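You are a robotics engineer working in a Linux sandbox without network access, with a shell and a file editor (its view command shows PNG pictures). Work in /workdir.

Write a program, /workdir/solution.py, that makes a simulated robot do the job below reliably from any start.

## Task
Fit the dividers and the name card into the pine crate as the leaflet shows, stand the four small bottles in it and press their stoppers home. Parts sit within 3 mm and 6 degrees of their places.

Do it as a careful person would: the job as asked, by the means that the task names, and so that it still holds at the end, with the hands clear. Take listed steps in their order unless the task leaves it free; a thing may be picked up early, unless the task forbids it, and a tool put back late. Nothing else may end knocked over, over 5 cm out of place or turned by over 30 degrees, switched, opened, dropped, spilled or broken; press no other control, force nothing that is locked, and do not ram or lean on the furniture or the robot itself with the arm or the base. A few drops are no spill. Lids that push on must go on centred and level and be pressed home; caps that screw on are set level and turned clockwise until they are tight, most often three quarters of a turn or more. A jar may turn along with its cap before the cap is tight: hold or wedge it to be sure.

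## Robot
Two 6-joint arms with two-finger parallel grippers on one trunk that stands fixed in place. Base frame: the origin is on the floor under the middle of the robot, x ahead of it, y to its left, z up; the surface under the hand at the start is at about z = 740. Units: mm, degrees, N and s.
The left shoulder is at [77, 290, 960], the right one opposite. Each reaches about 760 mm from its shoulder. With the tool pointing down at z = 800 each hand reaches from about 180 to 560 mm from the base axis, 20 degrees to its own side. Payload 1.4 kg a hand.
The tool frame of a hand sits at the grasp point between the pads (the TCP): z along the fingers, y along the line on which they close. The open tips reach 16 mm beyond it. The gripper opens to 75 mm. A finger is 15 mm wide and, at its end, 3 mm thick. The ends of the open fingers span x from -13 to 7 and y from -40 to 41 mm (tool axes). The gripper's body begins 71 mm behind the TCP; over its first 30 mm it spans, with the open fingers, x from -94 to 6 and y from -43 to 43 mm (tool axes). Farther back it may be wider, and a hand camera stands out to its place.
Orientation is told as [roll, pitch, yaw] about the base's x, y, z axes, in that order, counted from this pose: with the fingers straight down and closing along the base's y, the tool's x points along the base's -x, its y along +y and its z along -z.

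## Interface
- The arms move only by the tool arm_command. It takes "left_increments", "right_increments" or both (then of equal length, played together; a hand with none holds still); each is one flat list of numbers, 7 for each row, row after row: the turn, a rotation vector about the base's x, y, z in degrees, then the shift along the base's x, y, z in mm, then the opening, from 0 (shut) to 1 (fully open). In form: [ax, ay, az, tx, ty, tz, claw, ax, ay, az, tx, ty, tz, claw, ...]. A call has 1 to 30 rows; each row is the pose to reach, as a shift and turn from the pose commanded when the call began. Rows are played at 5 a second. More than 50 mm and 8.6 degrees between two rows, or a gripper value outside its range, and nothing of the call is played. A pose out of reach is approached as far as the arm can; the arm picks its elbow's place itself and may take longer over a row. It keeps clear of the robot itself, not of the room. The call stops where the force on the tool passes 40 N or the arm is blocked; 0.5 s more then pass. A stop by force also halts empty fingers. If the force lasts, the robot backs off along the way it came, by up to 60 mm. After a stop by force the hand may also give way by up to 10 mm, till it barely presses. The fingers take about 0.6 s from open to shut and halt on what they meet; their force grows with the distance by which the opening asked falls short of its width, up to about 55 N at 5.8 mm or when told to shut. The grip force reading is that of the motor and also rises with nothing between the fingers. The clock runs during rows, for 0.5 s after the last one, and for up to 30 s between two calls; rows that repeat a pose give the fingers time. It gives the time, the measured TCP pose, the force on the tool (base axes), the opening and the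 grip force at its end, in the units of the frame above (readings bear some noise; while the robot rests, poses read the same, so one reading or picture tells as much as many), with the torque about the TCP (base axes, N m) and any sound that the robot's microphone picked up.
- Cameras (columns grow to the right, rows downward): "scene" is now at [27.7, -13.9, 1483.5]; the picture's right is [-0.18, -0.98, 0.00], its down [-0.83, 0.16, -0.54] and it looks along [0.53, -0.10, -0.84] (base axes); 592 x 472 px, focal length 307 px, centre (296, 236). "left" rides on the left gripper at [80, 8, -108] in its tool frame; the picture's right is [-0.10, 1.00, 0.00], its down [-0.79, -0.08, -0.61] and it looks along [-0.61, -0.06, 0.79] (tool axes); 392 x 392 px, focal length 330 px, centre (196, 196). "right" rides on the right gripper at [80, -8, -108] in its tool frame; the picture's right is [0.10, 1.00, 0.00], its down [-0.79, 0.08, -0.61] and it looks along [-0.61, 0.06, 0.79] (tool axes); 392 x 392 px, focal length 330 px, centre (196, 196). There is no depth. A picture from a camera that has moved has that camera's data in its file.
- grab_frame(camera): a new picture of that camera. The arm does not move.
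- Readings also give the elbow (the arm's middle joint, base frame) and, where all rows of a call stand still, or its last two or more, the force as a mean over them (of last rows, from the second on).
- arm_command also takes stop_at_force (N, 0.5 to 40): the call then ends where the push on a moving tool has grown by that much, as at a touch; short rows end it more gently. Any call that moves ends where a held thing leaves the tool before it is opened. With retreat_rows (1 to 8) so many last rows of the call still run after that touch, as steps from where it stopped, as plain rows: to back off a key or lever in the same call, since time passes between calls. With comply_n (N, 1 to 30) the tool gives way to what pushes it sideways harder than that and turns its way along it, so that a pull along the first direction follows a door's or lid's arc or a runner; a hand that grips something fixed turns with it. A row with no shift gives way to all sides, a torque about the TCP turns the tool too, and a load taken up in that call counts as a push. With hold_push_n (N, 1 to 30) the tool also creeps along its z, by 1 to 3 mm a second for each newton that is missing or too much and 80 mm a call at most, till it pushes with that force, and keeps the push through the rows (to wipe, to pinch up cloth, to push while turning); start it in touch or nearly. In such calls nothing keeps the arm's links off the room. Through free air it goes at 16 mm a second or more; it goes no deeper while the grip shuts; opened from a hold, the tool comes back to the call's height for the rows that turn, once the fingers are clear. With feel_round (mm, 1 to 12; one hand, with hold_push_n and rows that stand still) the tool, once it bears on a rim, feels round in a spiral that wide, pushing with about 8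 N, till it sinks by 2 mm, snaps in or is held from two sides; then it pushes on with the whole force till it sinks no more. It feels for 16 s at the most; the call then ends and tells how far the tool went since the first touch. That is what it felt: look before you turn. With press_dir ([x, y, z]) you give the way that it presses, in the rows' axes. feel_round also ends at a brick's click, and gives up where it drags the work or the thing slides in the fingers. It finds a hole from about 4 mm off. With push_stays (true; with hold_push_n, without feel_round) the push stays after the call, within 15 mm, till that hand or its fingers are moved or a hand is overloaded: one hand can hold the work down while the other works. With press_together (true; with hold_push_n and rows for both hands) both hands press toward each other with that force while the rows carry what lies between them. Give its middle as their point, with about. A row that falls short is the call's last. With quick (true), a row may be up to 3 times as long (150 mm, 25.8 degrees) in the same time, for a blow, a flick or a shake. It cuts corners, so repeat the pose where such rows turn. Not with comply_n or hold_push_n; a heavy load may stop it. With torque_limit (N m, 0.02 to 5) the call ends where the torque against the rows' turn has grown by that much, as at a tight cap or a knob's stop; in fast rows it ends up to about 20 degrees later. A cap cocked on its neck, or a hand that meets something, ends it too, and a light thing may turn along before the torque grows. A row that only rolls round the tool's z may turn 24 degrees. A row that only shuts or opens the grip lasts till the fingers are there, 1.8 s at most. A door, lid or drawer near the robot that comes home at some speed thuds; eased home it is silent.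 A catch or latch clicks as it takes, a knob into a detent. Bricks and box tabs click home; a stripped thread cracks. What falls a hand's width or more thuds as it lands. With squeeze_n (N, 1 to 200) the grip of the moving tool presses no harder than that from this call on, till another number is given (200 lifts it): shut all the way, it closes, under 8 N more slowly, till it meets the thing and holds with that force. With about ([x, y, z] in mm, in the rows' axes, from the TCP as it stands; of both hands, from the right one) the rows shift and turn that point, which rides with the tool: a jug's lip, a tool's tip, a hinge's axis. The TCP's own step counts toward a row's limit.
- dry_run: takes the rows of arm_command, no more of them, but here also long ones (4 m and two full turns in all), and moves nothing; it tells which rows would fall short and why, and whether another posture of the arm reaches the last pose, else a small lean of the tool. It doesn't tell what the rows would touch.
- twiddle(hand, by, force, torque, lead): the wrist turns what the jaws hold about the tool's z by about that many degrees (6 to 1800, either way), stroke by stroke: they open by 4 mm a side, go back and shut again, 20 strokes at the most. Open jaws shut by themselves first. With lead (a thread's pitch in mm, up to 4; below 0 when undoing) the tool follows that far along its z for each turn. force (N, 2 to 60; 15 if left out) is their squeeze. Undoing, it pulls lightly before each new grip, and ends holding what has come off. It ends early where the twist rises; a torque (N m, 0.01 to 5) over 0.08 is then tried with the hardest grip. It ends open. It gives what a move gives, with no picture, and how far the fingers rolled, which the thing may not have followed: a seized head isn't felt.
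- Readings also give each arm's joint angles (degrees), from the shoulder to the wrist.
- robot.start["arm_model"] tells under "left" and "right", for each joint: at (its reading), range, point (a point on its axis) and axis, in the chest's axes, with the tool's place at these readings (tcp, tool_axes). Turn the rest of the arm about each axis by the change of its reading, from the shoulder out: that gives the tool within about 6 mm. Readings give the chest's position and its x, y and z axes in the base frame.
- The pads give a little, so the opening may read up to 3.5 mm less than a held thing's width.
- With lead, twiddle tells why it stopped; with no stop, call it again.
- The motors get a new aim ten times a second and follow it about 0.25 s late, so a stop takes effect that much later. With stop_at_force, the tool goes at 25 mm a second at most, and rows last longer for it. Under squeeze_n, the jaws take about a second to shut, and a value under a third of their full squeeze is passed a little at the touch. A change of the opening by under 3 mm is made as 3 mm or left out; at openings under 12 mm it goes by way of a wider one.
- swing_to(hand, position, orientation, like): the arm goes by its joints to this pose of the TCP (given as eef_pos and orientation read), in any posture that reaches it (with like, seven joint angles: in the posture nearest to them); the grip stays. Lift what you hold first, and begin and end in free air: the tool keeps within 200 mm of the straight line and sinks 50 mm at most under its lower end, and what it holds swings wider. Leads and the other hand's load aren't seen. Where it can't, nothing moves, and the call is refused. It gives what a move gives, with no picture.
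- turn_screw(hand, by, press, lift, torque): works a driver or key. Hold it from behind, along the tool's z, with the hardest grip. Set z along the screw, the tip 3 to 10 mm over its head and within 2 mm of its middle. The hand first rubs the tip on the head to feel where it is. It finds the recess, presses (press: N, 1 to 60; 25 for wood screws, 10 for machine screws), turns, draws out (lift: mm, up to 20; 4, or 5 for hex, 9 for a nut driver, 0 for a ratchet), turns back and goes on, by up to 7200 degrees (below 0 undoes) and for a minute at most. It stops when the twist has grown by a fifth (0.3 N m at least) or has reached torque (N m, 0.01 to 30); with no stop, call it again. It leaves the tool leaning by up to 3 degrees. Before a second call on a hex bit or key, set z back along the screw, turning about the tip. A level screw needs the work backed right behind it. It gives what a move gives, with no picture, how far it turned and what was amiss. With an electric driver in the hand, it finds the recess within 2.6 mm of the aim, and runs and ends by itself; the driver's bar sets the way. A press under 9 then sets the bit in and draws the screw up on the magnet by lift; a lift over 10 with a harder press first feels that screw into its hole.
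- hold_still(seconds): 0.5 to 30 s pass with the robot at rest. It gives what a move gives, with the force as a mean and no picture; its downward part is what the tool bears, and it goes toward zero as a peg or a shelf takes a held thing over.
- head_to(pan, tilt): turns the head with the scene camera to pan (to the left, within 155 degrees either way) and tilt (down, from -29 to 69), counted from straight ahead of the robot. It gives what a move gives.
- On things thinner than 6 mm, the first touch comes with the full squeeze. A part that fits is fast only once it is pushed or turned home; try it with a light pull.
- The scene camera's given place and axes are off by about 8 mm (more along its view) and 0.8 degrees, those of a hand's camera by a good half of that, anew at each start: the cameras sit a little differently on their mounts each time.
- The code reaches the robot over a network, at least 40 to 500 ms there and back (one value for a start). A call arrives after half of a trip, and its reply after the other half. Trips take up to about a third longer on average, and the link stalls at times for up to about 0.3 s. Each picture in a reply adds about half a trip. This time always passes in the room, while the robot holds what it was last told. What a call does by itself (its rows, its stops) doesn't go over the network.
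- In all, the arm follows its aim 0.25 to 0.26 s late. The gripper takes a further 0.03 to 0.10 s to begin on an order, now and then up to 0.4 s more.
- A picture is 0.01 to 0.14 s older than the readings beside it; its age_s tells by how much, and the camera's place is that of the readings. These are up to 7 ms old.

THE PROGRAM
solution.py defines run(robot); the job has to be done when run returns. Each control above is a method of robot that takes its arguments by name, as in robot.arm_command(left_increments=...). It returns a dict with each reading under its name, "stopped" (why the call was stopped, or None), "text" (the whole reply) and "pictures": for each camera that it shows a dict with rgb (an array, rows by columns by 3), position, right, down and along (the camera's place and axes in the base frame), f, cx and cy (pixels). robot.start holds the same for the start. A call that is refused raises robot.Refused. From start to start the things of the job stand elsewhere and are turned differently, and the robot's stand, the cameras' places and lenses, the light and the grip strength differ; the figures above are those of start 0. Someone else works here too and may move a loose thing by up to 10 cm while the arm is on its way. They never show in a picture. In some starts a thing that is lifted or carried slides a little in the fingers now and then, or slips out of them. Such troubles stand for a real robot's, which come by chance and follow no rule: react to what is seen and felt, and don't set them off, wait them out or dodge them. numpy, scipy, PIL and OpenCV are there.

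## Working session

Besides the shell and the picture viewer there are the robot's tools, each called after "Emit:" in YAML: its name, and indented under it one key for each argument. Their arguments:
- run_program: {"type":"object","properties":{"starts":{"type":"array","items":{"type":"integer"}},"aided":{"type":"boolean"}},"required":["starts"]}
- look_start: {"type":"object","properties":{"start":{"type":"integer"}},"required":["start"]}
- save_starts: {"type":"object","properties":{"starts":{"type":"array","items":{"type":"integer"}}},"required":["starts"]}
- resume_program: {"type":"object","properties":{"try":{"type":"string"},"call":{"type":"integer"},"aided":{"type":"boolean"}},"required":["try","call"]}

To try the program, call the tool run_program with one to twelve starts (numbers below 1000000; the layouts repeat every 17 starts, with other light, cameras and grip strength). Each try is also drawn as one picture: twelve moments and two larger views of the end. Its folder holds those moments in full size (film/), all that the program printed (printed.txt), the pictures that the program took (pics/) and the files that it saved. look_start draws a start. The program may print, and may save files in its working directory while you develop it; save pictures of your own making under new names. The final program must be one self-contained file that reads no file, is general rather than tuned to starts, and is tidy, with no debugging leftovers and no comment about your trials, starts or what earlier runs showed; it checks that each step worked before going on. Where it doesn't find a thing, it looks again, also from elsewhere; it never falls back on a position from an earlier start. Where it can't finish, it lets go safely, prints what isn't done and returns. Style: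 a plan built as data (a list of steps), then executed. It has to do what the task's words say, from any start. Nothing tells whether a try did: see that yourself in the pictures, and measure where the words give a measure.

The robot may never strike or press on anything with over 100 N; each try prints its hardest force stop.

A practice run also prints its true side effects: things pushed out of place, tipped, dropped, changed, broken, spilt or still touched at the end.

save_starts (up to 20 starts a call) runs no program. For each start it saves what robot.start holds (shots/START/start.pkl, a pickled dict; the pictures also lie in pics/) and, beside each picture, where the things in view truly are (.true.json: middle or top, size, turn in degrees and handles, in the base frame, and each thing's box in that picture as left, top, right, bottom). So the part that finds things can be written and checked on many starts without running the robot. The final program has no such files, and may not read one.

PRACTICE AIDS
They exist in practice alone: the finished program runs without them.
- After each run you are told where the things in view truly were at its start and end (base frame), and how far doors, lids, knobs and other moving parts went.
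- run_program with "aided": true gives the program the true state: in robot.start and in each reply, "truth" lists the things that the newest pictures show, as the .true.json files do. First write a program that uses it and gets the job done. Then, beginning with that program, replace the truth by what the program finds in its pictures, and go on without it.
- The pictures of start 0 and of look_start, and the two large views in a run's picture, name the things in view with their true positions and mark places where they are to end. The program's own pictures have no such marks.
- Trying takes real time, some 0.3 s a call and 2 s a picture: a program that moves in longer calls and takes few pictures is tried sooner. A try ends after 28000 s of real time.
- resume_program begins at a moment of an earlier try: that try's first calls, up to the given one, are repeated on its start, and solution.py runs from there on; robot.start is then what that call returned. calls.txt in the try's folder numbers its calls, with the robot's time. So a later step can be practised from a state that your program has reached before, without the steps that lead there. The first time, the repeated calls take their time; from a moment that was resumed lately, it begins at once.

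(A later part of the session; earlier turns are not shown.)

```bash
cd /workdir; cat src/i_job.py
```

```text
# ------------------------------------------------------------------------ handling parts

Seat = namedtuple("Seat", "name shape pose legs")  # pose: in the crate's frame
Leg = namedtuple("Leg", "kind point")  # a stage of the way in; point: the part's offset from its seat
AIM, PASS, LAND = "aim", "pass", "land"
# How far (three turns, three shifts) a part may be from where it is thought to be
STANDING_PLAY, RACK_PLAY, LYING_PLAY = (0.7, 0.7, 0.1, 8, 8, 4), (0.7, 2, 1.5, 5, 5, 3), (3, 3, 8, 8, 8, 4)
GRIP_PLAY, SEATED_PLAY, FLOOR_PLAY = (1.5, 3, 1.5, 3, 0.8, 3), (1, 1, 0.7, 2, 2, 2.5), (0.2, 0.2, 0.1, 2.5, 2.5, 0.2)
TOLERANCE, LEAN_TOLERANCE = 3.0, 6.0
PRESSING = (12, 20, 27, 33)  # rising forces on a stopper


def corners_of(shape):
    """The points of a part that lead the way into its seat."""
    half = shape.solids[0].half
    return np.array([(0, 0, 0)] if shape.solids[0].round else [(0, -half[1], 0), (0, half[1], 0)])


def landmarks(shape, pose):
    """Points just outside a part that an observer should see."""
    half = shape.solids[0].half
    sides = [(0, -1), (0, 1)] + [(-1, 0), (1, 0)] * shape.solids[0].round
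    return apply(pose, [(*(half[:2] * side), z) for side in sides for z in np.array([0, 0.4, 0.7]) * shape.height])


def emptied(arm):
    """Whether the fingers have lost what they held."""
    return arm.opening < 0.3 * arm.held.grasp.grip.width


class Job(Surveyor):
    """Takes the parts and brings them to their seats."""

    def occupant(self, seat):
        return next((thing for thing in self.room.things if thing.seat == seat.name), None)

    def host(self, seat):
        """What the seat belongs to: for a stopper the bottle, else the crate."""
        if seat.shape is not STOPPER:
            return self.crate
        return min(self.all_of(BOTTLE), key=lambda thing: norm(place_of(thing.pose) - place_of(self.crate.pose @ seat.pose)))

    def place(self, seat):
        return self.host(seat).pose @ (shift(z=BOTTLE_HEIGHT - CORK_LENGTH) if seat.shape is STOPPER else seat.pose)

    def stoppered(self, bottle):
        return any(stopper.seat and norm((stopper.middle - bottle.middle)[:2]) < 20 for stopper in self.all_of(STOPPER))

    def fitted(self, seat):
        """Whether the seat's part was seen to sit right. An open bottle, being easy to set anew, is held to a finer measure."""
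        thing = self.occupant(seat)
        if not thing or thing.doubt:
            return False
        place = self.place(seat)
        off = norm(thing.middle - apply(place, [(0, 0, seat.shape.height / 2)])[0])
        if seat.shape is STOPPER:
            return thing.snapped or off < 2 * TOLERANCE
        margin = 0.8 if seat.shape is BOTTLE and thing.moves < 4 and not self.stoppered(thing) else 0
        return off < TOLERANCE - margin and lean_of(inverse(place) @ thing.pose) < LEAN_TOLERANCE

    def pressed(self, seat):
        return bool(self.occupant(seat)) and self.occupant(seat).snapped

    def cleared(self):
        return all(self.parked(arm) and not arm.held for arm in self.arms)

    def cramped(self):
        """The loose stoppers that would be hard to get at beside a crate full of bottles."""
        near = [stopper for stopper in self.loose(STOPPER) if norm(stopper.middle - place_of(self.crate.pose)) < 150]
        self.room.things.append(Thing("bottles", FOUR_BOTTLES, self.crate.pose))
        cramped = [stopper for stopper in near if rate_grips(self.room, stopper, stopper.pose, LIFT, True)[0].max() < AT_EASE + 6]
        self.room.things.pop()
        return cramped

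    def stoppers_at_hand(self):
        too_late = any(bottle.seat for bottle in self.all_of(BOTTLE))
        return too_late or len(self.all_of(STOPPER)) == 4 and not self.cramped()

    def free_stoppers(self):
        """Find the stoppers, and move those aside that stand too near the crate."""
        if len(self.all_of(STOPPER)) < 4:
            self.search(STOPPER)
        for stopper in self.cramped():
            grasp = plan_relay(self.room, stopper, None)
            say('plan', 'stopper', stopper.middle.round(), 0, grasp.arm.side, 'tilt', round(lean_of(grasp.grip.pose @ spin('x', 180))), 0, 'lean', 0, 'score', round(grasp.score), (place_of(grasp.place).round(), 0))
            if np.isfinite(grasp.score):
                self.take(stopper, grasp, LIFT)
                self.set_down(grasp.arm, grasp.place)

    def fit_part(self, seat):
        """Bring a part to the seat, by way of a free spot if need be. One that seems to sit badly gets a second look first."""
        thing = self.occupant(seat)
        if thing:
            self.inspect(seat, self.arms)
            if thing.doubt:
                self.forget(thing)
                raise Trouble(f"the {thing.name} is not in its seat")
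            if self.fitted(seat) or self.stoppered(thing) and seat.shape is BOTTLE:
                return
        for _ in range(6):
            thing, grasp, direct = self.choose(seat)
            self.take(thing, grasp, seat.legs[0].point[2] + 8 if thing.seat else LIFT)
            if direct:
                self.insert(grasp.arm, seat)
                return self.inspect(seat, [grasp.arm] if seat.shape is BOTTLE else [])
            self.set_down(grasp.arm, grasp.place)
        raise Trouble("no part came within reach")

    def choose(self, seat):
        """The thing to move next for this seat, its grasp, and whether that leads to the seat itself."""
        room, shape = self.room, seat.shape
        if shape in NAMES and len(self.all_of(shape)) < 4 and not self.occupant(seat):
            self.search(shape)
        front = place_of(self.crate.pose) - 130 * X
        things = [self.occupant(seat)] if self.occupant(seat) else self.loose(shape)
        options = []
        for thing in sorted(things, key=lambda thing: 10 * lean_of(thing.pose) + norm(place_of(thing.pose) - front)):
            rise = seat.legs[0].point[2] + 10
            source = rate_grips(room, thing, thing.pose, rise if thing.seat else LIFT, not thing.seat)
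            target = rate_grips(room, thing, self.place(seat), rise, False)
            grasp = best_grasp(room, thing, source, target, True)
            options.append((grasp.score + 10 + 10 * thing.moves, thing, grasp, True, target))
            if grasp.score > AT_EASE:
                break
        if options and grasp.score <= AT_EASE:
            for _, thing, _, _, target in [option for option in options if shape in NAMES and not option[1].seat]:
                relay = plan_relay(room, thing, target)
                options.append((relay.score, thing, relay, False, None))
            for bottle in self.loose(BOTTLE):
                if shape not in NAMES and norm(bottle.middle - place_of(self.place(seat))) < 190 and not bottle.moves:
                    relay = plan_relay(room, bottle, None)
                    options.append((min(relay.score, AT_EASE) - norm(bottle.middle - front) / 100, bottle, relay, False, None))
        score, thing, grasp, direct, _ = max(options, key=lambda option: option[0], default=(-np.inf, *[None] * 4))
        if not np.isfinite(score):
            raise Trouble("found no part that could be brought there")
        say('plan', thing.name, thing.middle.round(), round(lean_of(thing.pose)), grasp.arm.side, 'tilt', round(lean_of(grasp.grip.pose @ spin('x', 180))), place_of(inverse(grasp.grip.pose)).round(), 'lean', round(lean_of(grasp.pick)), 'score', round(grasp.score), 'direct' if direct else (place_of(grasp.place).round(), round(lean_of(grasp.place))))
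        return thing, grasp, direct

    def take(self, thing, grasp, lift):
        """Close in on the part under the eye of the hand's camera, grip it and lift it."""
        arm, grip = grasp.arm, grasp.grip
        relation = inverse(thing.pose) @ grasp.pick @ inverse(grip.pose)
        play = RACK_PLAY if thing.shape not in NAMES else LYING_PLAY if 45 < lean_of(thing.pose) < 135 else STANDING_PLAY
        arm.nudge = np.eye(4)
        self.set_fingers(arm, grip.opening)
        self.travel(arm, arm.solve(thing.pose @ relation @ shift(z=-STANDOFF)))
        views = []
        for reach, back in ((14, 22), (4, 0)):
            views.append(self.view(arm))
            found = self.gauge(views, {thing: play}, reach, by_crate=False)
            TRUTH(self, thing)
            if found and thing.shape is STOPPER:
                score = weigh_stopper(views[-1], arm.tint, thing.pose, 2, self.room.solids([thing])).score
                say('weigh', round(score, 2))
                found = score > 0.35
            if not found:
                self.forget(thing)
                raise Trouble(f"the {thing.name} is not where it was seen")
            self.settle(arm, thing.pose @ relation @ shift(z=-back), within=1.5 + back / 5, shake=1)
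        self.set_fingers(arm, 0, rows=6)
        say('closed', arm.opening, 'lag', self.lag(arm), 'off', difference(inverse(arm.tool()) @ thing.pose, inverse(relation)))
        if not 0.3 * grip.width < arm.opening < grip.width + 5:
            raise Trouble(f"the fingers missed the {thing.name}")
        thing.grasp, thing.seat, thing.moves = grasp._replace(pick=thing.pose @ relation @ grip.pose), None, thing.moves + 1
        arm.held, arm.grip = thing, grip.pose.copy()
        arm.grip[:3, 3] += (place_of(inverse(arm.tool()) @ thing.pose) - place_of(inverse(relation))) * (1, 0, 1)
        arm.weight = BOTTLE_WEIGHT * (thing.shape is BOTTLE)
        self.glide(arm, [shift(z=lift) @ arm.tool(arm.goal)], pitch=5, shake=1)
        say('lifted', arm.opening, self.lag(arm))
        self.check_grip(arm)
        self.survey(self.overview(), BOTTLE)

    def check_grip(self, arm):
        """Make sure that the hand has its part, and see how it holds it."""
        if emptied(arm):
            raise Trouble(f"the {arm.held.name} slipped out")
        self.gauge([self.view(arm)], {arm.held: GRIP_PLAY}, 6, by_crate=False)
        TRUTH(self, arm.held)

    def forget(self, thing):
        """Give up a bottle or stopper that is not at its place, so that it is searched for."""
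        thing.seat = None
        if thing.shape in NAMES:
            self.room.things.remove(thing)

    def insert(self, arm, seat):
        """Carry the held part over its seat and lead it in along the seat's legs, while the other hand watches."""
        thing, host, observer = arm.held, self.host(seat), self.room.other(arm)
        relation = inverse(host.pose) @ thing.grasp.place
        hover = np.add(seat.legs[0].point, 10 * UP)

        def goal(point):
            return host.pose @ shift(*point) @ relation

        self.travel(arm, arm.solve(goal(hover) @ inverse(arm.grip)))
        self.heard, eyes = "", []
        tool = goal((0, 0, 0)) @ inverse(arm.grip)
        arm.claim = list(arm.solve(np.array([tool, tool @ shift(z=-STANDOFF)])))
        for tries_left in (2, 1, 0):
            self.watch(observer, seat, arm.tool() @ arm.grip, eyes + [place_of(arm.tool() @ arm.mount)])
            eyes.append(place_of(observer.tool() @ observer.mount))
            try:
                self.measure(arm, seat, steady=False)
                for leg in seat.legs:
                    self.lead_in(arm, seat, leg.kind, functools.partial(goal, leg.point))
                break
            except Trouble as trouble:
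                say('RETRY', trouble)
                if not tries_left or emptied(arm):
                    raise
                self.glide(arm, [goal(hover) @ inverse(arm.grip)], pitch=5, shake=1)
        self.release(arm)
        thing.seat, thing.doubt, thing.snapped = seat.name, 1, "snap" in self.heard
        if thing.shape is BOTTLE:
            thing.pose = shift(*place_of(thing.pose)[:2], BOARD_Z + FLOOR_Z)
        arm.claim = []

    def watch(self, arm, seat, pose, eyes):
        """Bring a hand's camera to where it sees the seat and the part at this pose."""
        host = self.host(seat)
        marks = [(0, 0, 191), (0, 0, 170), (0, 0, 140), (0, 0, 110)] * 2 if seat.shape is STOPPER else RIM_POINTS
        points = np.r_[landmarks(seat.shape, pose), apply(host.pose, marks)]
        distances = {BOTTLE: (270, 380), STOPPER: (210, 320)}.get(seat.shape, (220, 330))
        self.look_at(arm, points, distances, [host, self.occupant(seat)], eyes, 25 if seat.shape is STOPPER else 38)

    def look(self, seat):
        """Pictures of a seat from both hands, and for a bottle from the head too."""
        return [self.view(arm) for arm in self.arms] + ([self.overview()] if seat.shape is BOTTLE else [])

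    def measure(self, arm, seat, steady):
        subjects = {arm.held: GRIP_PLAY, **({self.host(seat): FLOOR_PLAY} if seat.shape is STOPPER else {})}
        if not self.gauge(self.look(seat), subjects, 5 if steady else 9, steady=steady):
            raise Trouble(f"the {arm.held.name} could not be made out")
        TRUTH(self, arm.held)

    def lead_in(self, arm, seat, kind, goal):
        """One leg of the way in: aim by the cameras, pass an edge without catching on it, or land."""
        pivot, corners = place_of(arm.grip), corners_of(seat.shape)
        if kind != AIM:
            self.glide(arm, [goal() @ inverse(arm.grip)], pitch=2.5, shake=1, calm=0.7, pivot=pivot)
            say(kind, 'lag', self.lag(arm, pivot))
            if kind == PASS and self.lag(arm, pivot)[2] > 3.2:
                raise Trouble(f"the {arm.held.name} caught on an edge")
            return
        for _ in range(4):
            self.glide(arm, [goal() @ inverse(arm.grip)], pitch=4, calm=1, pivot=pivot)
            if arm.weight:
                self.weigh(arm)
            self.measure(arm, seat, steady=True)
            off = apply(inverse(goal()) @ arm.tool() @ arm.grip, corners) - corners
            say('aim', off.round(1).tolist(), 'lag', self.lag(arm, pivot), 'w %.2f' % arm.weight)
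            if norm(off[:, :2]).max() < 0.9:
                return

    def release(self, arm):
        """Let the ground take the weight, open the fingers and back off."""
        thing = arm.held
        if arm.weight:
            arm.weight = 0.0
            self.glide(arm, [arm.tool(arm.goal)], calm=0.5, pivot=place_of(arm.grip))
        say('release', 'lag', self.lag(arm, place_of(arm.grip)))
        thing.pose, arm.held = arm.tool() @ arm.grip, None
        arm.goal = arm.angles
        self.play(arm, [arm.goal] * 2)
        self.set_fingers(arm, thing.grasp.grip.opening)
        self.glide(arm, [arm.tool(arm.goal) @ shift(z=-STANDOFF)], pitch=7, shake=1)

    def inspect(self, seat, movers):
        """Measure how the part sits, after these hands have gone to new viewpoints."""
        thing, host = self.occupant(seat), self.host(seat)
        others = [host] if seat.shape is STOPPER else [b for b in self.all_of(BOTTLE) if b.seat and seat.shape is BOTTLE]
        for mover in movers:
            self.watch(mover, seat, thing.pose, [place_of(arm.tool() @ arm.mount) for arm in self.arms])
        if self.gauge(self.look(seat), {part: FLOOR_PLAY if part.shape is BOTTLE else SEATED_PLAY for part in [thing, *others]}, 7):
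            thing.doubt = 0
        TRUTH(self, thing, *[o for o in others if o is not thing])

    def press(self, seat):
        """Push a stopper down with the shut finger tips until it snaps home."""
        thing = self.occupant(seat)
        arm, tool = thing.grasp.arm, thing.grasp.place @ inverse(thing.grasp.grip.pose)
        if norm(place_of(arm.tool()) - thing.middle) > STANDOFF + 45:
            self.travel(arm, arm.solve(tool @ shift(z=-STANDOFF)))
            self.gauge([self.view(arm)], {thing: STANDING_PLAY}, 8, by_crate=False)
        tip = (5 if tool[2, 0] < 0 else -5, 0, 16)
        tool = shift(*(apply(thing.pose, [(0, 0, STOPPER_HEIGHT)]) - apply(tool, [tip]))[0]) @ tool
        self.set_fingers(arm, 0)
        self.glide(arm, [shift(z=10) @ tool, shift(z=4) @ tool], shake=1, calm=1, pivot=tip)
        self.glide(arm, [shift(z=-1) @ tool], pitch=2, shake=1)
        self.heard, force, give = "", 0.0, yielding(arm, arm.goal, tip)
        for limit in PRESSING:
            self.play(arm, arm.goal + np.outer([*np.linspace(force, limit, 6), limit], give))
            say('press', limit, 'lag', self.lag(arm, tip), repr(self.heard))
            force, thing.snapped = limit, "snap" in self.heard
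            if thing.snapped:
                break
        self.play(arm, arm.goal + np.outer([*np.linspace(force, 0, 6), 0], give))
        self.back_off(arm)

    def back_off(self, arm):
        """Take the hand away from what is under it: upward, or else backward."""
        tool = arm.tool(arm.goal)
        for way in (UP, unit(UP - tool[:3, 2]), -tool[:3, 2]):
            if joint_room(arm.solve(shift(*45 * way) @ tool)) > 0:
                return self.glide(arm, [shift(*45 * way) @ tool], pitch=6)

    def set_down(self, arm, pose):
        """Put the held part down at this pose, feeling for the ground."""
        thing = arm.held
        arm.nudge = np.eye(4)
        self.travel(arm, arm.solve(shift(z=LIFT) @ pose @ inverse(arm.grip)))
        self.check_grip(arm)
        for height in (6, 0, -4, -8, -12):
            self.glide(arm, [shift(z=height) @ pose @ inverse(arm.grip)], pitch=3, shake=1, calm=0.7, pivot=place_of(arm.grip))
            say('down', height, 'lag', self.lag(arm, place_of(arm.grip)))
            if height <= 0 and self.lag(arm, place_of(arm.grip))[2] > 2:
                break
        self.release(arm)
        if thing.shape in NAMES:
            thing.pose, thing.doubt = at_rest(self.room, thing.shape, thing.pose), 4

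    def recover(self):
        """Put back what is held, bring both hands into the clear, and look at the table anew."""
        for arm in self.arms:
            arm.claim = []
            if arm.held and emptied(arm):
                self.forget(arm.held)
                arm.held, arm.weight = None, 0.0
            if arm.held:
                self.back_off(arm)
                self.set_down(arm, arm.held.grasp.pick)
            elif self.crate and self.room.clearance(arm, arm.angles, alone=True)[0] < 20:
                if not arm.claw and arm.opening > 1:
                    self.set_fingers(arm, min(WIDEST, arm.opening + 20))
                self.back_off(arm)
        for arm in self.arms:
            self.park(arm)
        if self.crate:
            self.survey(self.overview(), BOTTLE, STOPPER)

    def clear(self):
        """Park both hands and measure the bottles once more."""
        for arm in self.arms:
            self.park(arm)
        self.gauge([self.overview()], {bottle: FLOOR_PLAY for bottle in self.all_of(BOTTLE)}, 4)
        TRUTH(self, *self.all_of(BOTTLE))
```

```bash
cd /workdir; cat dev/rd.py; cat dev/x_try.py; cat dev/ev.py | head -70; cat dev/mock.py; ls runs
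```

```text
"""rd.py run from to [regex]: condensed say.txt"""
import sys,re,glob
f=glob.glob(f'/workdir/runs/{sys.argv[1]}*/say.txt')[0];a,b=int(sys.argv[2]),int(sys.argv[3]);n=0
for l in open(f):
    m=re.match(r'\[(\d+) \d+s\] ',l)
    if m: n=int(m[1]);l=f'{n} '+l[m.end():]
    if not a<=n<=b or (len(sys.argv)>4 and not re.search(sys.argv[4],l)): continue
    l=re.sub(r' trim \[.*?\]| \| crate \[.*','',l.rstrip());l=re.sub(r'-0\.0\b','0.0',l);l=re.sub(r'\.0\b','',l);l=re.sub(r',? +',' ',l).replace("'",'').replace('[ ','[').replace(' ]',']')
    print(l[:230])
def body(robot):
    job=resumed(robot) or Job(robot);steps=plan()
    execute(job,steps);finish(job,steps)
run=harness(body)
"""offline re-run of saved gauge calls, against the truth"""
from off import *
import prog,os,re
_c={}
def getlog(run):
    if _c.get('run')!=run: _c.update(run=run,log=log_of(run))
    return _c['log']
def base_of(run):
    return int(os.path.basename(sorted(glob.glob(f'/workdir/runs/{run}/st/*_step.pkl'))[0])[:3]) if getlog(run)[0][2].get('time_s',0)>1 else 0
def state(run,tag):
    log=getlog(run);f=glob.glob(f'/workdir/runs/{run}/st/{tag}*.pkl')[0]
    return load_state(f,lambda i:log[i[0]][2]['pictures'][i[1]] if i else None)
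def tags(run,kind='gauge'): return sorted((os.path.basename(f)[:-4] for f in glob.glob(f'/workdir/runs/{run}/st/*_{kind}.pkl')),key=lambda t:int(t.split('_')[0]))
def origin(run):
    if _c.get('o',(None,))[0]!=run:
        _c['o']=(run,next(np.array(t['centre'])+(5,0,-35) for n,k,o in getlog(run) for t in o.get('truth') or [] if 'bottle crate' in t['name']))
    return _c['o'][1]
def truth_at(run,n):
    log=getlog(run);T=[];n-=base_of(run)
    while log[n][0]=='grab_frame': T+=[t for t in log[n][2]['truth'] if 'centre' in t];n-=1
    return T
def middle(job,thing):
    top=max(s.pose[2,3]+s.half[2] for s in thing.shape.solids)
    return apply(inverse(job.crate.pose)@thing.pose,[(0,0,top/2)])[0]
def error(run,n,job,thing):
    key={'bottle':'wine bottle'}.get(thing.name,thing.name);m=middle(job,thing);o=origin(run)
    T=[t for t in truth_at(run,n) if key in t['name']]
    if not T: return None,None
    t=min(T,key=lambda t:norm(t['centre']-o-m))
    return (m-(t['centre']-o),t) if norm(t['centre']-o-m)<25 else (None,None)
if __name__=='__main__':
  for run in sys.argv[2:]:
    line='';last=None
    for tag in tags(run):
        job,views,subjects,reach,hands=state(run,tag);n=int(tag.split('_')[0]);th=list(subjects)[0]
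        if not hands or not re.search(sys.argv[1],th.name): continue
        if last is not None and n-last>15 and th in [a.held for a in job.arms]: line+='\n'
        last=n;ok=job.gauge(views,subjects,reach,hands);e,t=error(run,n,job,th)
        line+=f' {n}'+('' if ok else '!')+(':?' if e is None else ':(%.1f %.1f %.1f)'%tuple(e))+('' if e is None or th.name!='stopper' or th in [a.held for a in job.arms] else 'z%d'%t['centre'][2])
    print(run,'\n'+line)
# kinematic mock without vision, to catch plain errors and to check planning
import sys,pickle,json,glob,time,os;sys.path.insert(0,'/workdir/dev')
import off,prog
from prog import *
from t19 import setup
class Mock:
    Refused=RuntimeError
    def __init__(s,i):
        s.start=pickle.load(open(f'/workdir/shots/{i}/start.pkl','rb'));s.state=dict(s.start);s.n=0
        s.pose={h:Arm(h,s.start).reading for h in ('left','right')}
    def arm_command(s,**k):
        s.n+=1
        for a in s.job.arms:
            h=a.side
            if h+'_increments' in k:
                r=np.reshape(k[h+'_increments'],(-1,7));assert len(r)<=30 and np.isfinite(r).all()
                s.pose[h]=P=moved(s.pose[h],r[-1,:6]);s.state['time_s']+=.5+.2*len(r);s.state[h+'_gripper_width']=r[-1,6]*75 or s.width
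                q=joint_angles(a.base,P);q=2*q-s.job.lead(a,q);P=joint_frames(a.base,q)[6]
                s.state[h+'_eef_pos']=P[:3,3];s.state[h+'_orientation']=Rotation.from_matrix((P@inverse(FINGERS_DOWN))[:3,:3]).as_euler('xyz',degrees=True)
        return dict(s.state,heard='snap' if getattr(s,'pressing',0) else None)
    def head_to(s,**k): return dict(s.state)
    def grab_frame(s,camera): s.n+=1;return dict(pictures=s.start['pictures'])
def mocked(i):
    job=Job(Mock(i));job.robot.job=job;_,room=setup(i+17);job.room.board,job.room.things=room.board,room.things;job.crate=room.things[0]
    for a in job.arms: job.follow(a,[a.angles,PARKED*(a.sign,1,1,1,1,1)]);a.doubt=2;a.tint=0
    return job
Job.gauge=lambda s,*a,**k:True
Job.survey=lambda s,*a,**k:[]
prog.weigh_stopper=lambda *a:Find(0,1)
_take=Job.take
def take(s,t,g,l): s.robot.width=g.grip.width;s.robot.pressing=0;_take(s,t,g,l)
Job.take=take
_press=Job.press
def press(s,seat): s.robot.pressing=1;s.occupant(seat).pose=s.place(seat);_press(s,seat)
Job.press=press
_sd=Job.set_down
if __name__=='__main__':
  for i in map(int,sys.argv[1:]):
    out=[]
    def say(*a):
        if a[0]=='plan': out.append(f'{a[1][:2]} {a[4][0]}{a[6]}'+(f'^{a[9]}' if a[9] else '')+f':{a[11]}'+('' if a[12]=='direct' else f'>{a[12][0][:2]}{a[12][1] or ""}'))
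        if a[0]=='look': out[-1]+=f' {a[3]*10:.0f}'
        if a[0] in('RETRY','TROUBLE'): out.append(str(a))
    prog.say=say
    job=mocked(i);t=time.time();steps=plan()
    execute(job,steps);finish(job,steps)
    print(i,' | '.join(out),'||',job.robot.n,'calls %.0f %.0f'%(job.robot.state['time_s'],time.time()-t),flush=True)
002_start1
003_start7
004_start7
005_start0
005_start12
005_start7
005_start9
006_start7
007_start17
007_start18
007_start19
007_start20
007_start21
007_start22
007_start23
007_start24
007_start25
008_start26
008_start27
008_start28
008_start29
008_start30
008_start31
008_start32
008_start33
009_start37
009_start39
009_start41
009_start46
010_start51
010_start52
010_start53
010_start55
010_start57
010_start59
010_start60
010_start61
010_start64
010_start65
010_start66
010_start67
```

```bash
cd /workdir; for s in 51 53 55; do echo "#### $s"; grep -nE "=====|TROUBLE|plan|RETRY" runs/010_start$s/say.txt | cut -c1-170 | head -48; done
```

```text
#### 51
1:[0 0s] ===== map the table and calibrate the hands
6:[29 88s] ===== fit the long divider
7:[29 88s] plan long divider [459. 271. 786.] 0 left tilt 20 [-0. 31. 69.] lean 0 score 35 direct
31:[57 147s] ===== fit the short divider
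32:[57 147s] plan bottle [342.  12. 844.] 0 right tilt 25 [ -2.   0. 180.] lean 0 score 39 (array([ 502., -199.,  749.]), 0)
47:[76 197s] plan short divider [549. 271. 786.] 0 left tilt 30 [ -0. -29.  68.] lean 3 score 27 direct
50:[78 202s] TROUBLE the short divider is not where it was seen
51:[78 202s] ===== fit the short divider
54:[81 213s] plan short divider [549. 271. 786.] 0 left tilt 30 [ -0. -29.  68.] lean 3 score 27 direct
57:[83 220s] TROUBLE the short divider is not where it was seen
58:[83 220s] ===== fit the short divider
61:[85 226s] plan short divider [549. 271. 786.] 0 left tilt 30 [ -0. -29.  68.] lean 3 score 27 direct
64:[87 233s] TROUBLE the short divider is not where it was seen
65:[87 233s] ===== fit the short divider
68:[89 239s] plan short divider [549. 271. 786.] 0 left tilt 30 [ -0. -29.  68.] lean 3 score 27 direct
71:[91 246s] TROUBLE the short divider is not where it was seen
72:[91 246s] ===== fit the short divider
75:[93 252s] plan short divider [549. 271. 786.] 0 left tilt 30 [ -0. -29.  68.] lean 3 score 27 direct
107:[128 326s] ===== fit the name card
108:[128 326s] plan name card [379. 272. 775.] 0 left tilt 0 [-0. 13. 51.] lean 0 score 26 direct
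132:[154 376s] ===== stand the back left bottle in the crate
133:[154 376s] plan bottle [ 345. -194.  845.] 0 right tilt 45 [ -2.   0. 180.] lean 0 score 39 direct
179:[217 486s] ===== stand the back right bottle in the crate
180:[217 486s] plan bottle [ 502. -198.  844.] 0 right tilt 35 [ -2.   0. 180.] lean 0 score 40 direct
224:[273 576s] ===== stand the front left bottle in the crate
225:[273 576s] plan bottle [611. -67. 844.] 0 right tilt 40 [ -2.   0. 180.] lean 0 score 37 direct
272:[334 678s] ===== stand the front right bottle in the crate
273:[334 678s] plan bottle [ 322. -327.  843.] 0 right tilt 25 [ -2.   0. 180.] lean 0 score 39 direct
321:[395 778s] ===== put in the stopper of the back left bottle
322:[395 778s] plan stopper [ 445. -139.  764.] 0 left tilt 30 [-5.  0. 32.] lean 0 score 32 direct
346:[422 841s] ===== press home the stopper of the back left bottle
349:[428 856s] ===== put in the stopper of the back right bottle
350:[428 856s] plan stopper [ 571. -261.  764.] 0 right tilt 30 [-5.  0. 32.] lean 0 score 32 direct
365:[443 885s] RETRY out of the right arm's reach
366:[443 885s] TROUBLE out of the right arm's reach
367:[443 885s] ===== stand the back right bottle in the crate
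383:[460 930s] plan bottle [505.   9. 852.] 0 right tilt 35 [ -2.   0. 180.] lean 0 score 36 direct
431:[521 1030s] ===== stand the back right bottle in the crate
439:[526 1040s] plan bottle [504.   7. 852.] 0 right tilt 35 [ -2.   0. 180.] lean 0 score 36 direct
487:[586 1136s] ===== stand the back right bottle in the crate
495:[591 1146s] plan bottle [505.   2. 852.] 0 right tilt 35 [ -2.   0. 180.] lean 0 score 37 direct
543:[652 1247s] ===== stand the back right bottle in the crate
551:[657 1257s] plan bottle [504.   5. 852.] 0 right tilt 35 [ -2.   0. 180.] lean 0 score 37 direct
599:[718 1354s] ===== put in the stopper of the back right bottle
600:[718 1354s] plan stopper [ 572. -265.  764.] 0 right tilt 30 [-5.  0. 32.] lean 0 score 32 direct
624:[742 1402s] ===== press home the stopper of the back right bottle
629:[750 1421s] ===== put in the stopper of the front left bottle
630:[750 1421s] plan stopper [ 479. -327.  764.] 0 right tilt 30 [-5.  0. 32.] lean 0 score 31 direct
#### 53
1:[0 0s] ===== map the table and calibrate the hands
6:[26 77s] ===== fit the long divider
7:[26 77s] plan long divider [514. 371. 786.] 0 left tilt 20 [-0. 31. 69.] lean 0 score 34 direct
10:[29 84s] TROUBLE the long divider is not where it was seen
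11:[29 84s] ===== fit the long divider
14:[31 89s] plan long divider [514. 371. 786.] 0 left tilt 20 [-0. 31. 69.] lean 0 score 34 direct
44:[64 156s] ===== fit the short divider
45:[64 156s] plan short divider [604. 371. 786.] 0 left tilt 10 [ -0. -31.  69.] lean 9 score 21 direct
56:[75 182s] TROUBLE the left arm was stopped: stopped in row 11 (left hand): the held thing left the tool; the commanded pose is now the measured one
57:[75 182s] ===== fit the short divider
60:[77 187s] plan short divider [603. 372. 789.] 8 left tilt 30 [-0. 29. 68.] lean 8 score 30 direct
71:[88 212s] TROUBLE the left arm was stopped: stopped in row 15 (left hand): the held thing left the tool; the commanded pose is now the measured one
72:[88 212s] ===== fit the short divider
75:[90 217s] plan short divider [602. 374. 797.] 5 left tilt 10 [ -0. -31.  69.] lean 8 score 28 direct
78:[93 226s] TROUBLE out of the left arm's reach
79:[93 226s] ===== fit the short divider
82:[95 232s] plan short divider [606. 374. 797.] 4 left tilt 10 [ -0. -31.  69.] lean 10 score 26 direct
93:[105 254s] TROUBLE the left arm was stopped: stopped in row 9 (left hand): the held thing left the tool; the commanded pose is now the measured one
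94:[105 254s] ===== fit the short divider
97:[107 259s] plan short divider [603. 377. 797.] 8 left tilt 30 [-0. 29. 68.] lean 8 score 30 direct
100:[110 268s] TROUBLE the short divider is not where it was seen
#### 55
1:[0 0s] ===== map the table and calibrate the hands
6:[29 85s] ===== fit the long divider
7:[29 85s] plan long divider [463. 377. 786.] 0 left tilt 0 [ -0. -31.  69.] lean 0 score 39 direct
31:[57 142s] ===== fit the short divider
32:[57 142s] plan short divider [553. 377. 786.] 0 left tilt 20 [-0. 29. 69.] lean 0 score 31 direct
64:[92 207s] ===== fit the name card
65:[92 207s] plan name card [383. 376. 775.] 0 left tilt 30 [ -0. -11.  50.] lean 0 score 21 direct
96:[126 271s] ===== have all stoppers within reach
130:[157 380s] ===== have all stoppers within reach
160:[187 477s] ===== stand the back left bottle in the crate
161:[187 477s] plan bottle [349.  86. 844.] 0 left tilt 25 [ -2.   0. 180.] lean 0 score 41 direct
207:[247 570s] ===== stand the back right bottle in the crate
208:[247 570s] plan bottle [620.  72. 844.] 0 right tilt 55 [ -2.   0. 179.] lean 0 score 38 direct
236:[281 622s] RETRY the bottle caught on an edge
267:[323 678s] ===== stand the back right bottle in the crate
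273:[328 685s] plan bottle [516. 109. 852.] 0 right tilt 50 [ -2.   0. 180.] lean 0 score 39 direct
301:[363 743s] RETRY the bottle caught on an edge
329:[402 797s] ===== stand the front left bottle in the crate
330:[402 797s] plan bottle [ 516. -133.  844.] 0 left tilt 50 [ -2.   0. 180.] lean 0 score 39 direct
377:[464 900s] ===== stand the front left bottle in the crate
384:[470 914s] plan bottle [455. 179. 852.] 0 left tilt 25 [ -2.   0. 180.] lean 0 score 41 direct
425:[524 1000s] ===== stand the front right bottle in the crate
426:[524 1000s] plan bottle [ 373. -293.  835.] 0 right tilt 40 [ -2.   0. 180.] lean 0 score 39 direct
474:[586 1091s] ===== stand the front left bottle in the crate
482:[591 1099s] ===== stand the back right bottle in the crate
490:[596 1110s] plan bottle [518. 114. 852.] 0 left tilt 30 [ -2.   0. 180.] lean 0 score 37 direct
516:[629 1168s] RETRY the bottle caught on an edge
555:[679 1230s] ===== stand the back right bottle in the crate
563:[684 1238s] plan bottle [516. 109. 852.] 0 left tilt 30 [ -2.   0. 180.] lean 0 score 38 direct
589:[717 1294s] RETRY the bottle caught on an edge
628:[767 1356s] ===== stand the front left bottle in the crate
636:[772 1365s] ===== put in the stopper of the back left bottle
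640:[777 1381s] plan stopper [296.  12. 755.] 0 left tilt 25 [-4.  0. 32.] lean 0 score 29 direct
643:[781 1392s] TROUBLE the stopper is not where it was seen
644:[781 1392s] ===== put in the stopper of the back left bottle
647:[785 1403s] plan stopper [296.  12. 755.] 0 left tilt 25 [-4.  0. 32.] lean 0 score 30 direct
650:[788 1413s] TROUBLE the stopper is not where it was seen
651:[788 1413s] ===== put in the stopper of the back left bottle
654:[792 1423s] plan stopper [296.  12. 755.] 0 left tilt 25 [-4.  0. 32.] lean 0 score 30 direct
657:[795 1433s] TROUBLE the stopper is not where it was seen
658:[795 1433s] ===== put in the stopper of the back left bottle
661:[799 1444s] plan stopper [296.  12. 755.] 0 left tilt 25 [-4.  0. 32.] lean 0 score 30 direct
664:[802 1453s] TROUBLE the stopper is not where it was seen
665:[802 1453s] ===== put in the stopper of the back left bottle
668:[805 1463s] plan stopper [296.  12. 755.] 0 left tilt 25 [-4.  0. 32.] lean 0 score 30 direct
671:[808 1472s] TROUBLE the stopper is not where it was seen
```

```bash
cd /workdir; python3 dev/rd.py 010_start51 76 95 | head -40; ls runs/010_start51/dbg | head -40 | tr '\n' ' '; cat dev/off.py | head -50; cat dev/harness.py
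```

```text
76 plan short divider [549. 271. 786.] 0 left tilt 30 [-0. -29. 68.] lean 3 score 27 direct
78 gauge [short divider] n [[2]] sup [0.07] x [[0 0 0 0 -1.3 0.9]]
78 truth short divider [70. 230. 37.] tilt 0 yaw -90 | err [1. -0.3 0.] lean 0 yaw 0
78 TROUBLE the short divider is not where it was seen
78 ===== fit the short divider
81 survey None [(array([501. -195. 750.]) 0 0.96) (array([322. -327. 749.]) 0 0.94) (array([346. -195. 749.]) 0 0.9) (array([610. -67. 750.]) 0 0.89)]
81 survey None [(array([560. -335. 749.]) 0 1) (array([446. -139. 748.]) 0 1) (array([571. -260. 749.]) 0 0.98) (array([479. -327. 748.]) 0 0.96) (array([307. -293. 740.]) 0 0.83) (array([254. -366. 739.]) 0 0.69)]
81 plan short divider [549. 271. 786.] 0 left tilt 30 [-0. -29. 68.] lean 3 score 27 direct
83 gauge [short divider] n [[5]] sup [0.17] x [[0 -0.1 -0.1 0 -1.4 0.9]]
83 truth short divider [70. 230. 37.] tilt 0 yaw -90 | err [1. -0.3 0.] lean 0 yaw 0
83 TROUBLE the short divider is not where it was seen
83 ===== fit the short divider
85 survey None [(array([502. -195. 749.]) 0 0.97) (array([321. -325. 749.]) 0 0.92) (array([611. -67. 749.]) 0 0.89) (array([346. -195. 749.]) 0 0.89)]
85 survey None [(array([561. -335. 748.]) 0 1) (array([446. -139. 748.]) 0 1) (array([571. -260. 749.]) 0 0.98) (array([479. -327. 748.]) 0 0.96) (array([254. -366. 739.]) 0 0.74)]
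85 plan short divider [549. 271. 786.] 0 left tilt 30 [-0. -29. 68.] lean 3 score 27 direct
87 gauge [short divider] n [[6]] sup [0.2] x [[0 0.1 -0.1 0.1 -1.5 1]]
87 truth short divider [70. 230. 37.] tilt 0 yaw -90 | err [1. -0.3 0.] lean 0 yaw 0
87 TROUBLE the short divider is not where it was seen
87 ===== fit the short divider
89 survey None [(array([502. -196. 749.]) 0 0.96) (array([322. -326. 749.]) 0 0.93) (array([611. -67. 749.]) 0 0.89) (array([346. -195. 749.]) 0 0.89)]
89 survey None [(array([560. -335. 749.]) 0 1) (array([446. -139. 748.]) 0 1) (array([571. -259. 749.]) 0 0.98) (array([479. -327. 748.]) 0 0.97) (array([307. -292. 740.]) 0 0.77) (array([254. -366. 739.]) 0 0.76)]
89 plan short divider [549. 271. 786.] 0 left tilt 30 [-0. -29. 68.] lean 3 score 27 direct
91 gauge [short divider] n [[2]] sup [0.07] x [[0 0 0 0 -1.5 1]]
91 truth short divider [70. 230. 37.] tilt 0 yaw -90 | err [1. -0.3 0.] lean 0 yaw 0
91 TROUBLE the short divider is not where it was seen
91 ===== fit the short divider
93 survey None [(array([502. -195. 749.]) 0 0.97) (array([322. -326. 749.]) 0 0.92) (array([345. -194. 749.]) 0 0.9) (array([611. -67. 749.]) 0 0.89)]
93 survey None [(array([446. -139. 748.]) 0 1) (array([560. -335. 749.]) 0 0.99) (array([571. -260. 749.]) 0 0.98) (array([479. -327. 748.]) 0 0.96) (array([254. -366. 739.]) 0 0.73) (array([300. -280. 740.]) 0 0.56)]
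93 plan short divider [549. 271. 786.] 0 left tilt 30 [-0. -29. 68.] lean 3 score 27 direct
95 gauge [short divider] n [[29]] sup [0.97] x [[0 0.3 -0.3 1.1 -1.2 0.8]]
95 truth short divider [70. 230. 37.] tilt 0 yaw -90 | err [2.2 -1.5 0.8] lean 0.3 yaw -0.3
033.jpg 035.jpg 039.jpg 044.jpg 047.jpg 050.jpg 057.jpg 061.jpg 063.jpg 067.jpg 070.jpg 078.jpg 083.jpg 087.jpg 091.jpg 095.jpg 097.jpg 101.jpg 107.jpg 110.jpg 113.jpg 116.jpg 119.jpg 128.jpg 130.jpg 132.jpg 136.jpg 141.jpg 144.jpg 147.jpg 154.jpg 157.jpg 159.jpg 163.jpg 172.jpg 176.jpg 180.jpg 184.jpg 188.jpg 195.jpg # offline access to logged runs
import sys,pickle,glob,time
sys.path.insert(0,'/workdir/dev')
from prog import *
import prog
np.set_printoptions(precision=2,suppress=True,linewidth=200)
def log_of(name):
    if isinstance(name,int): name=f'00[78]_start{name}'
    f=open(glob.glob(f'/workdir/runs/{name}/log.pkl')[0],'rb');log=[pickle.load(f)]
    if isinstance(log[0],list): return log[0]
    while True:
        try: log.append(pickle.load(f))
        except Exception: return log
class Still:
    """a robot that only hands out logged pictures"""
    Refused=RuntimeError
    def __init__(s,log): s.start=log[0][2];s.cur=None
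    def grab_frame(s,camera): return s.cur
def replay(name):
    """gives rig, and list of (index, camera, view)"""
    log=log_of(name);rob=Still(log);rig=Rig(rob);views=[];truth={}
    for i,(n,k,o) in enumerate(log):
        if 'left_eef_pos' in o: [a.read(o) for a in rig.arms]
        for t in o.get('truth') or []:
            if 'centre' in t: truth[t['name'],tuple(t['centre'])]=t
        if n=='grab_frame':
            rob.cur=o;c=k['camera']
            v=rig.overview() if c=='scene' else rig.view(rig.arms[c=='right'])
            v.index=i;v.cam=c;v.raw=o['pictures'][c];views.append(v)
    return rig,views,list(truth.values())
def truth_things(truth):
    for t in truth:
        if t['name']=='long divider': B=np.array(t['centre'][:2])+[20,-230]
    board=shift(*B,749);things=[Thing('crate',CRATE,board.copy())]
    for n,s,xy in RACKS: things.append(Thing(n,s,board@shift(*xy)))
    for t in truth:
        c=t.get('centre')
        if 'wine bottle' in t['name']: things.append(Thing('bottle',BOTTLE,shift(*c)@spin('x',90*(t['tilt']>45))@shift(z=-95),3))
        if 'stopper' in t['name']: things.append(Thing('stopper',STOPPER,shift(*c)@spin('x',t['tilt'])@shift(z=-15.5),3))
    return board,things
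def image(v,sc=2):
    return cv2.resize(np.clip(v.rgb-12,0,255).astype(np.uint8),None,fx=sc,fy=sc,interpolation=cv2.INTER_CUBIC)
def mark(im,v,shape,pose,camera=None,col=(0,255,255),screens=None):
    camera=v.pose if camera is None else camera;sc=im.shape[0]/v.rgb.shape[0]
    T=inverse(camera)@pose;o=shape.outline(place_of(inverse(T)))
    P=o.points
    S=Solids((screens or [])+[Solid(pose@s.pose,s.half,s.round) for s in shape.opaque])
    keep=~S.hide(place_of(camera),apply(pose,P+.3*unit(o.outward)))
    for u in v.pixels(apply(T,P[keep]))*sc:
        if abs(u).max()<1e4: cv2.circle(im,(int(u[0]*8-4),int(u[1]*8-4)),5,col,-1,cv2.LINE_AA,3)
# ---- development harness
import time as _time, traceback as _tb, json as _json
np.set_printoptions(precision=2,suppress=True,linewidth=200,legacy='1.25')
class Tap:
    def __init__(s,robot):
        s.robot=robot;s.start=robot.start;s.Refused=robot.Refused;s.log=[];s.file=open('log.pkl','wb');s.note('start',{},robot.start);s.truth=robot.start.get('truth');s.t=0;s.base=0;s.known={}
    def note(s,name,k,o):
        for c,q in (o.get('pictures') or {}).items(): q['ref']=(len(s.log),c)
        _pickle.dump((name,k,o),s.file);s.file.flush();s.log.append((name,))
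    def __getattr__(s,name):
        def call(**k):
            o=getattr(s.robot,name)(**k);s.note(name,k,o)
            if name=='grab_frame':
                if s.log[-2][0]!='grab_frame' or not s.truth: s.truth=[]
                s.truth=s.truth+[t for t in o.get('truth') or [] if t not in s.truth]
            s.t=o.get('time_s',s.t)
            if o.get('stopped'): say('STOPPED',o['stopped'])
            if o.get('heard'): say('HEARD',o['heard'])
            return o
        return call
TAP=None
def call_no(): return len(TAP.log)-1+TAP.base
def say(*a):
    with open('say.txt','a') as f: print(f'[{call_no()} {TAP.t:.0f}s]' if TAP else '',*a,file=f)
def _pic(p): return p['ref']
def SAVE(tag,*o):
    _os.makedirs('st',exist_ok=True);save_state(f'st/{call_no():03d}_{tag}.pkl',list(o),_pic)
def DEBUG(views,items):
    ims=[]
    for v in views[-3:]:
        im=cv2.resize(np.clip(v.rgb-12,0,255).astype(np.uint8),None,fx=2,fy=2,interpolation=cv2.INTER_CUBIC)
        for shape,(camera,pose),screens,view in items:
            if view is not v: continue
            T=inverse(camera)@pose;o=shape.outline(place_of(inverse(T)))
            S=Solids(screens+[Solid(pose@s.pose,s.half,s.round) for s in shape.opaque])
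            keep=v.shows(apply(pose,o.points+.3*unit(o.outward)),S,camera)
            for u in v.pixels(apply(T,o.points[keep]))*2: cv2.circle(im,(int(u[0]*8-4),int(u[1]*8-4)),6,(255,255,0) if shape is CRATE else (0,255,255),-1,cv2.LINE_AA,3)
        ims.append(im if im.shape[0]==784 else cv2.getRectSubPix(im,(784,784),(560,400)))
    _os.makedirs('dbg',exist_ok=True);cv2.imwrite(f'dbg/{call_no():03d}.jpg',np.hstack(ims)[...,::-1],[1,88])
def TRUTH(job,*things):
    for t in things: _truth(job,t)
def _truth(job,thing):
    T=[t for t in TAP.truth or [] if 'centre' in t]
    for t in T:
        if t['name']=='pine bottle crate': TAP.known['crate']=t
    key={'bottle':'wine bottle'}.get(thing.name,thing.name);c=TAP.known.get('crate')
    T=[t for t in T if key in t['name'] and 'block' not in t['name'] and 'rack' not in t['name']]
    if not T or not c: return
    top=max(s.pose[2,3]+s.half[2] for s in thing.shape.solids)
    mine=thing.middle-place_of(job.crate.pose)
    o=np.array(c['centre'])+(5,0,-35)
    t=min(T,key=lambda t:norm(t['centre']-o-mine))
    if norm(t['centre']-o-mine)<150: say('  truth',thing.name,t['centre']-o,'tilt',t['tilt'],'yaw',t['yaw'],'| err',(mine-t['centre']+o).round(1),'lean %.1f yaw %.1f'%(lean_of(thing.pose),yaw_of(inverse(job.crate.pose)@thing.pose)),'| crate',c['centre'],c['yaw'],c['tilt'])
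def harness(body):
    def run(robot):
        global TAP
        TAP=Tap(robot);t=_time.time()
        try: body(TAP)
        except Exception: print(_tb.format_exc()[-700:]);say(_tb.format_exc())
        print('calls',len(TAP.log),'sim',TAP.t,'real %.0f cpu %.0f'%(_time.time()-t,_time.process_time()))
    return run
def resumed(robot):
    if robot.start.get('time_s',0)<=0.5 and 'pictures' in robot.start and len(robot.start['pictures'])==3: return None
    path=open('/workdir/dev/resume.txt').read().strip()
    job=load_state(path,lambda i:None)[0];job.robot=robot;TAP.base=int(_os.path.basename(path).split('_')[0]);return job
```

```bash
cd /workdir; python3 -c "
import cv2,numpy as np
ims=[cv2.imread(f'runs/010_start51/dbg/{n}.jpg')[:,-784:] for n in ('078','095','097')]
cv2.imwrite('v/s.png',cv2.resize(np.hstack(ims),None,fx=.7,fy=.7,interpolation=cv2.INTER_AREA))"
```

```text
(no output)
```

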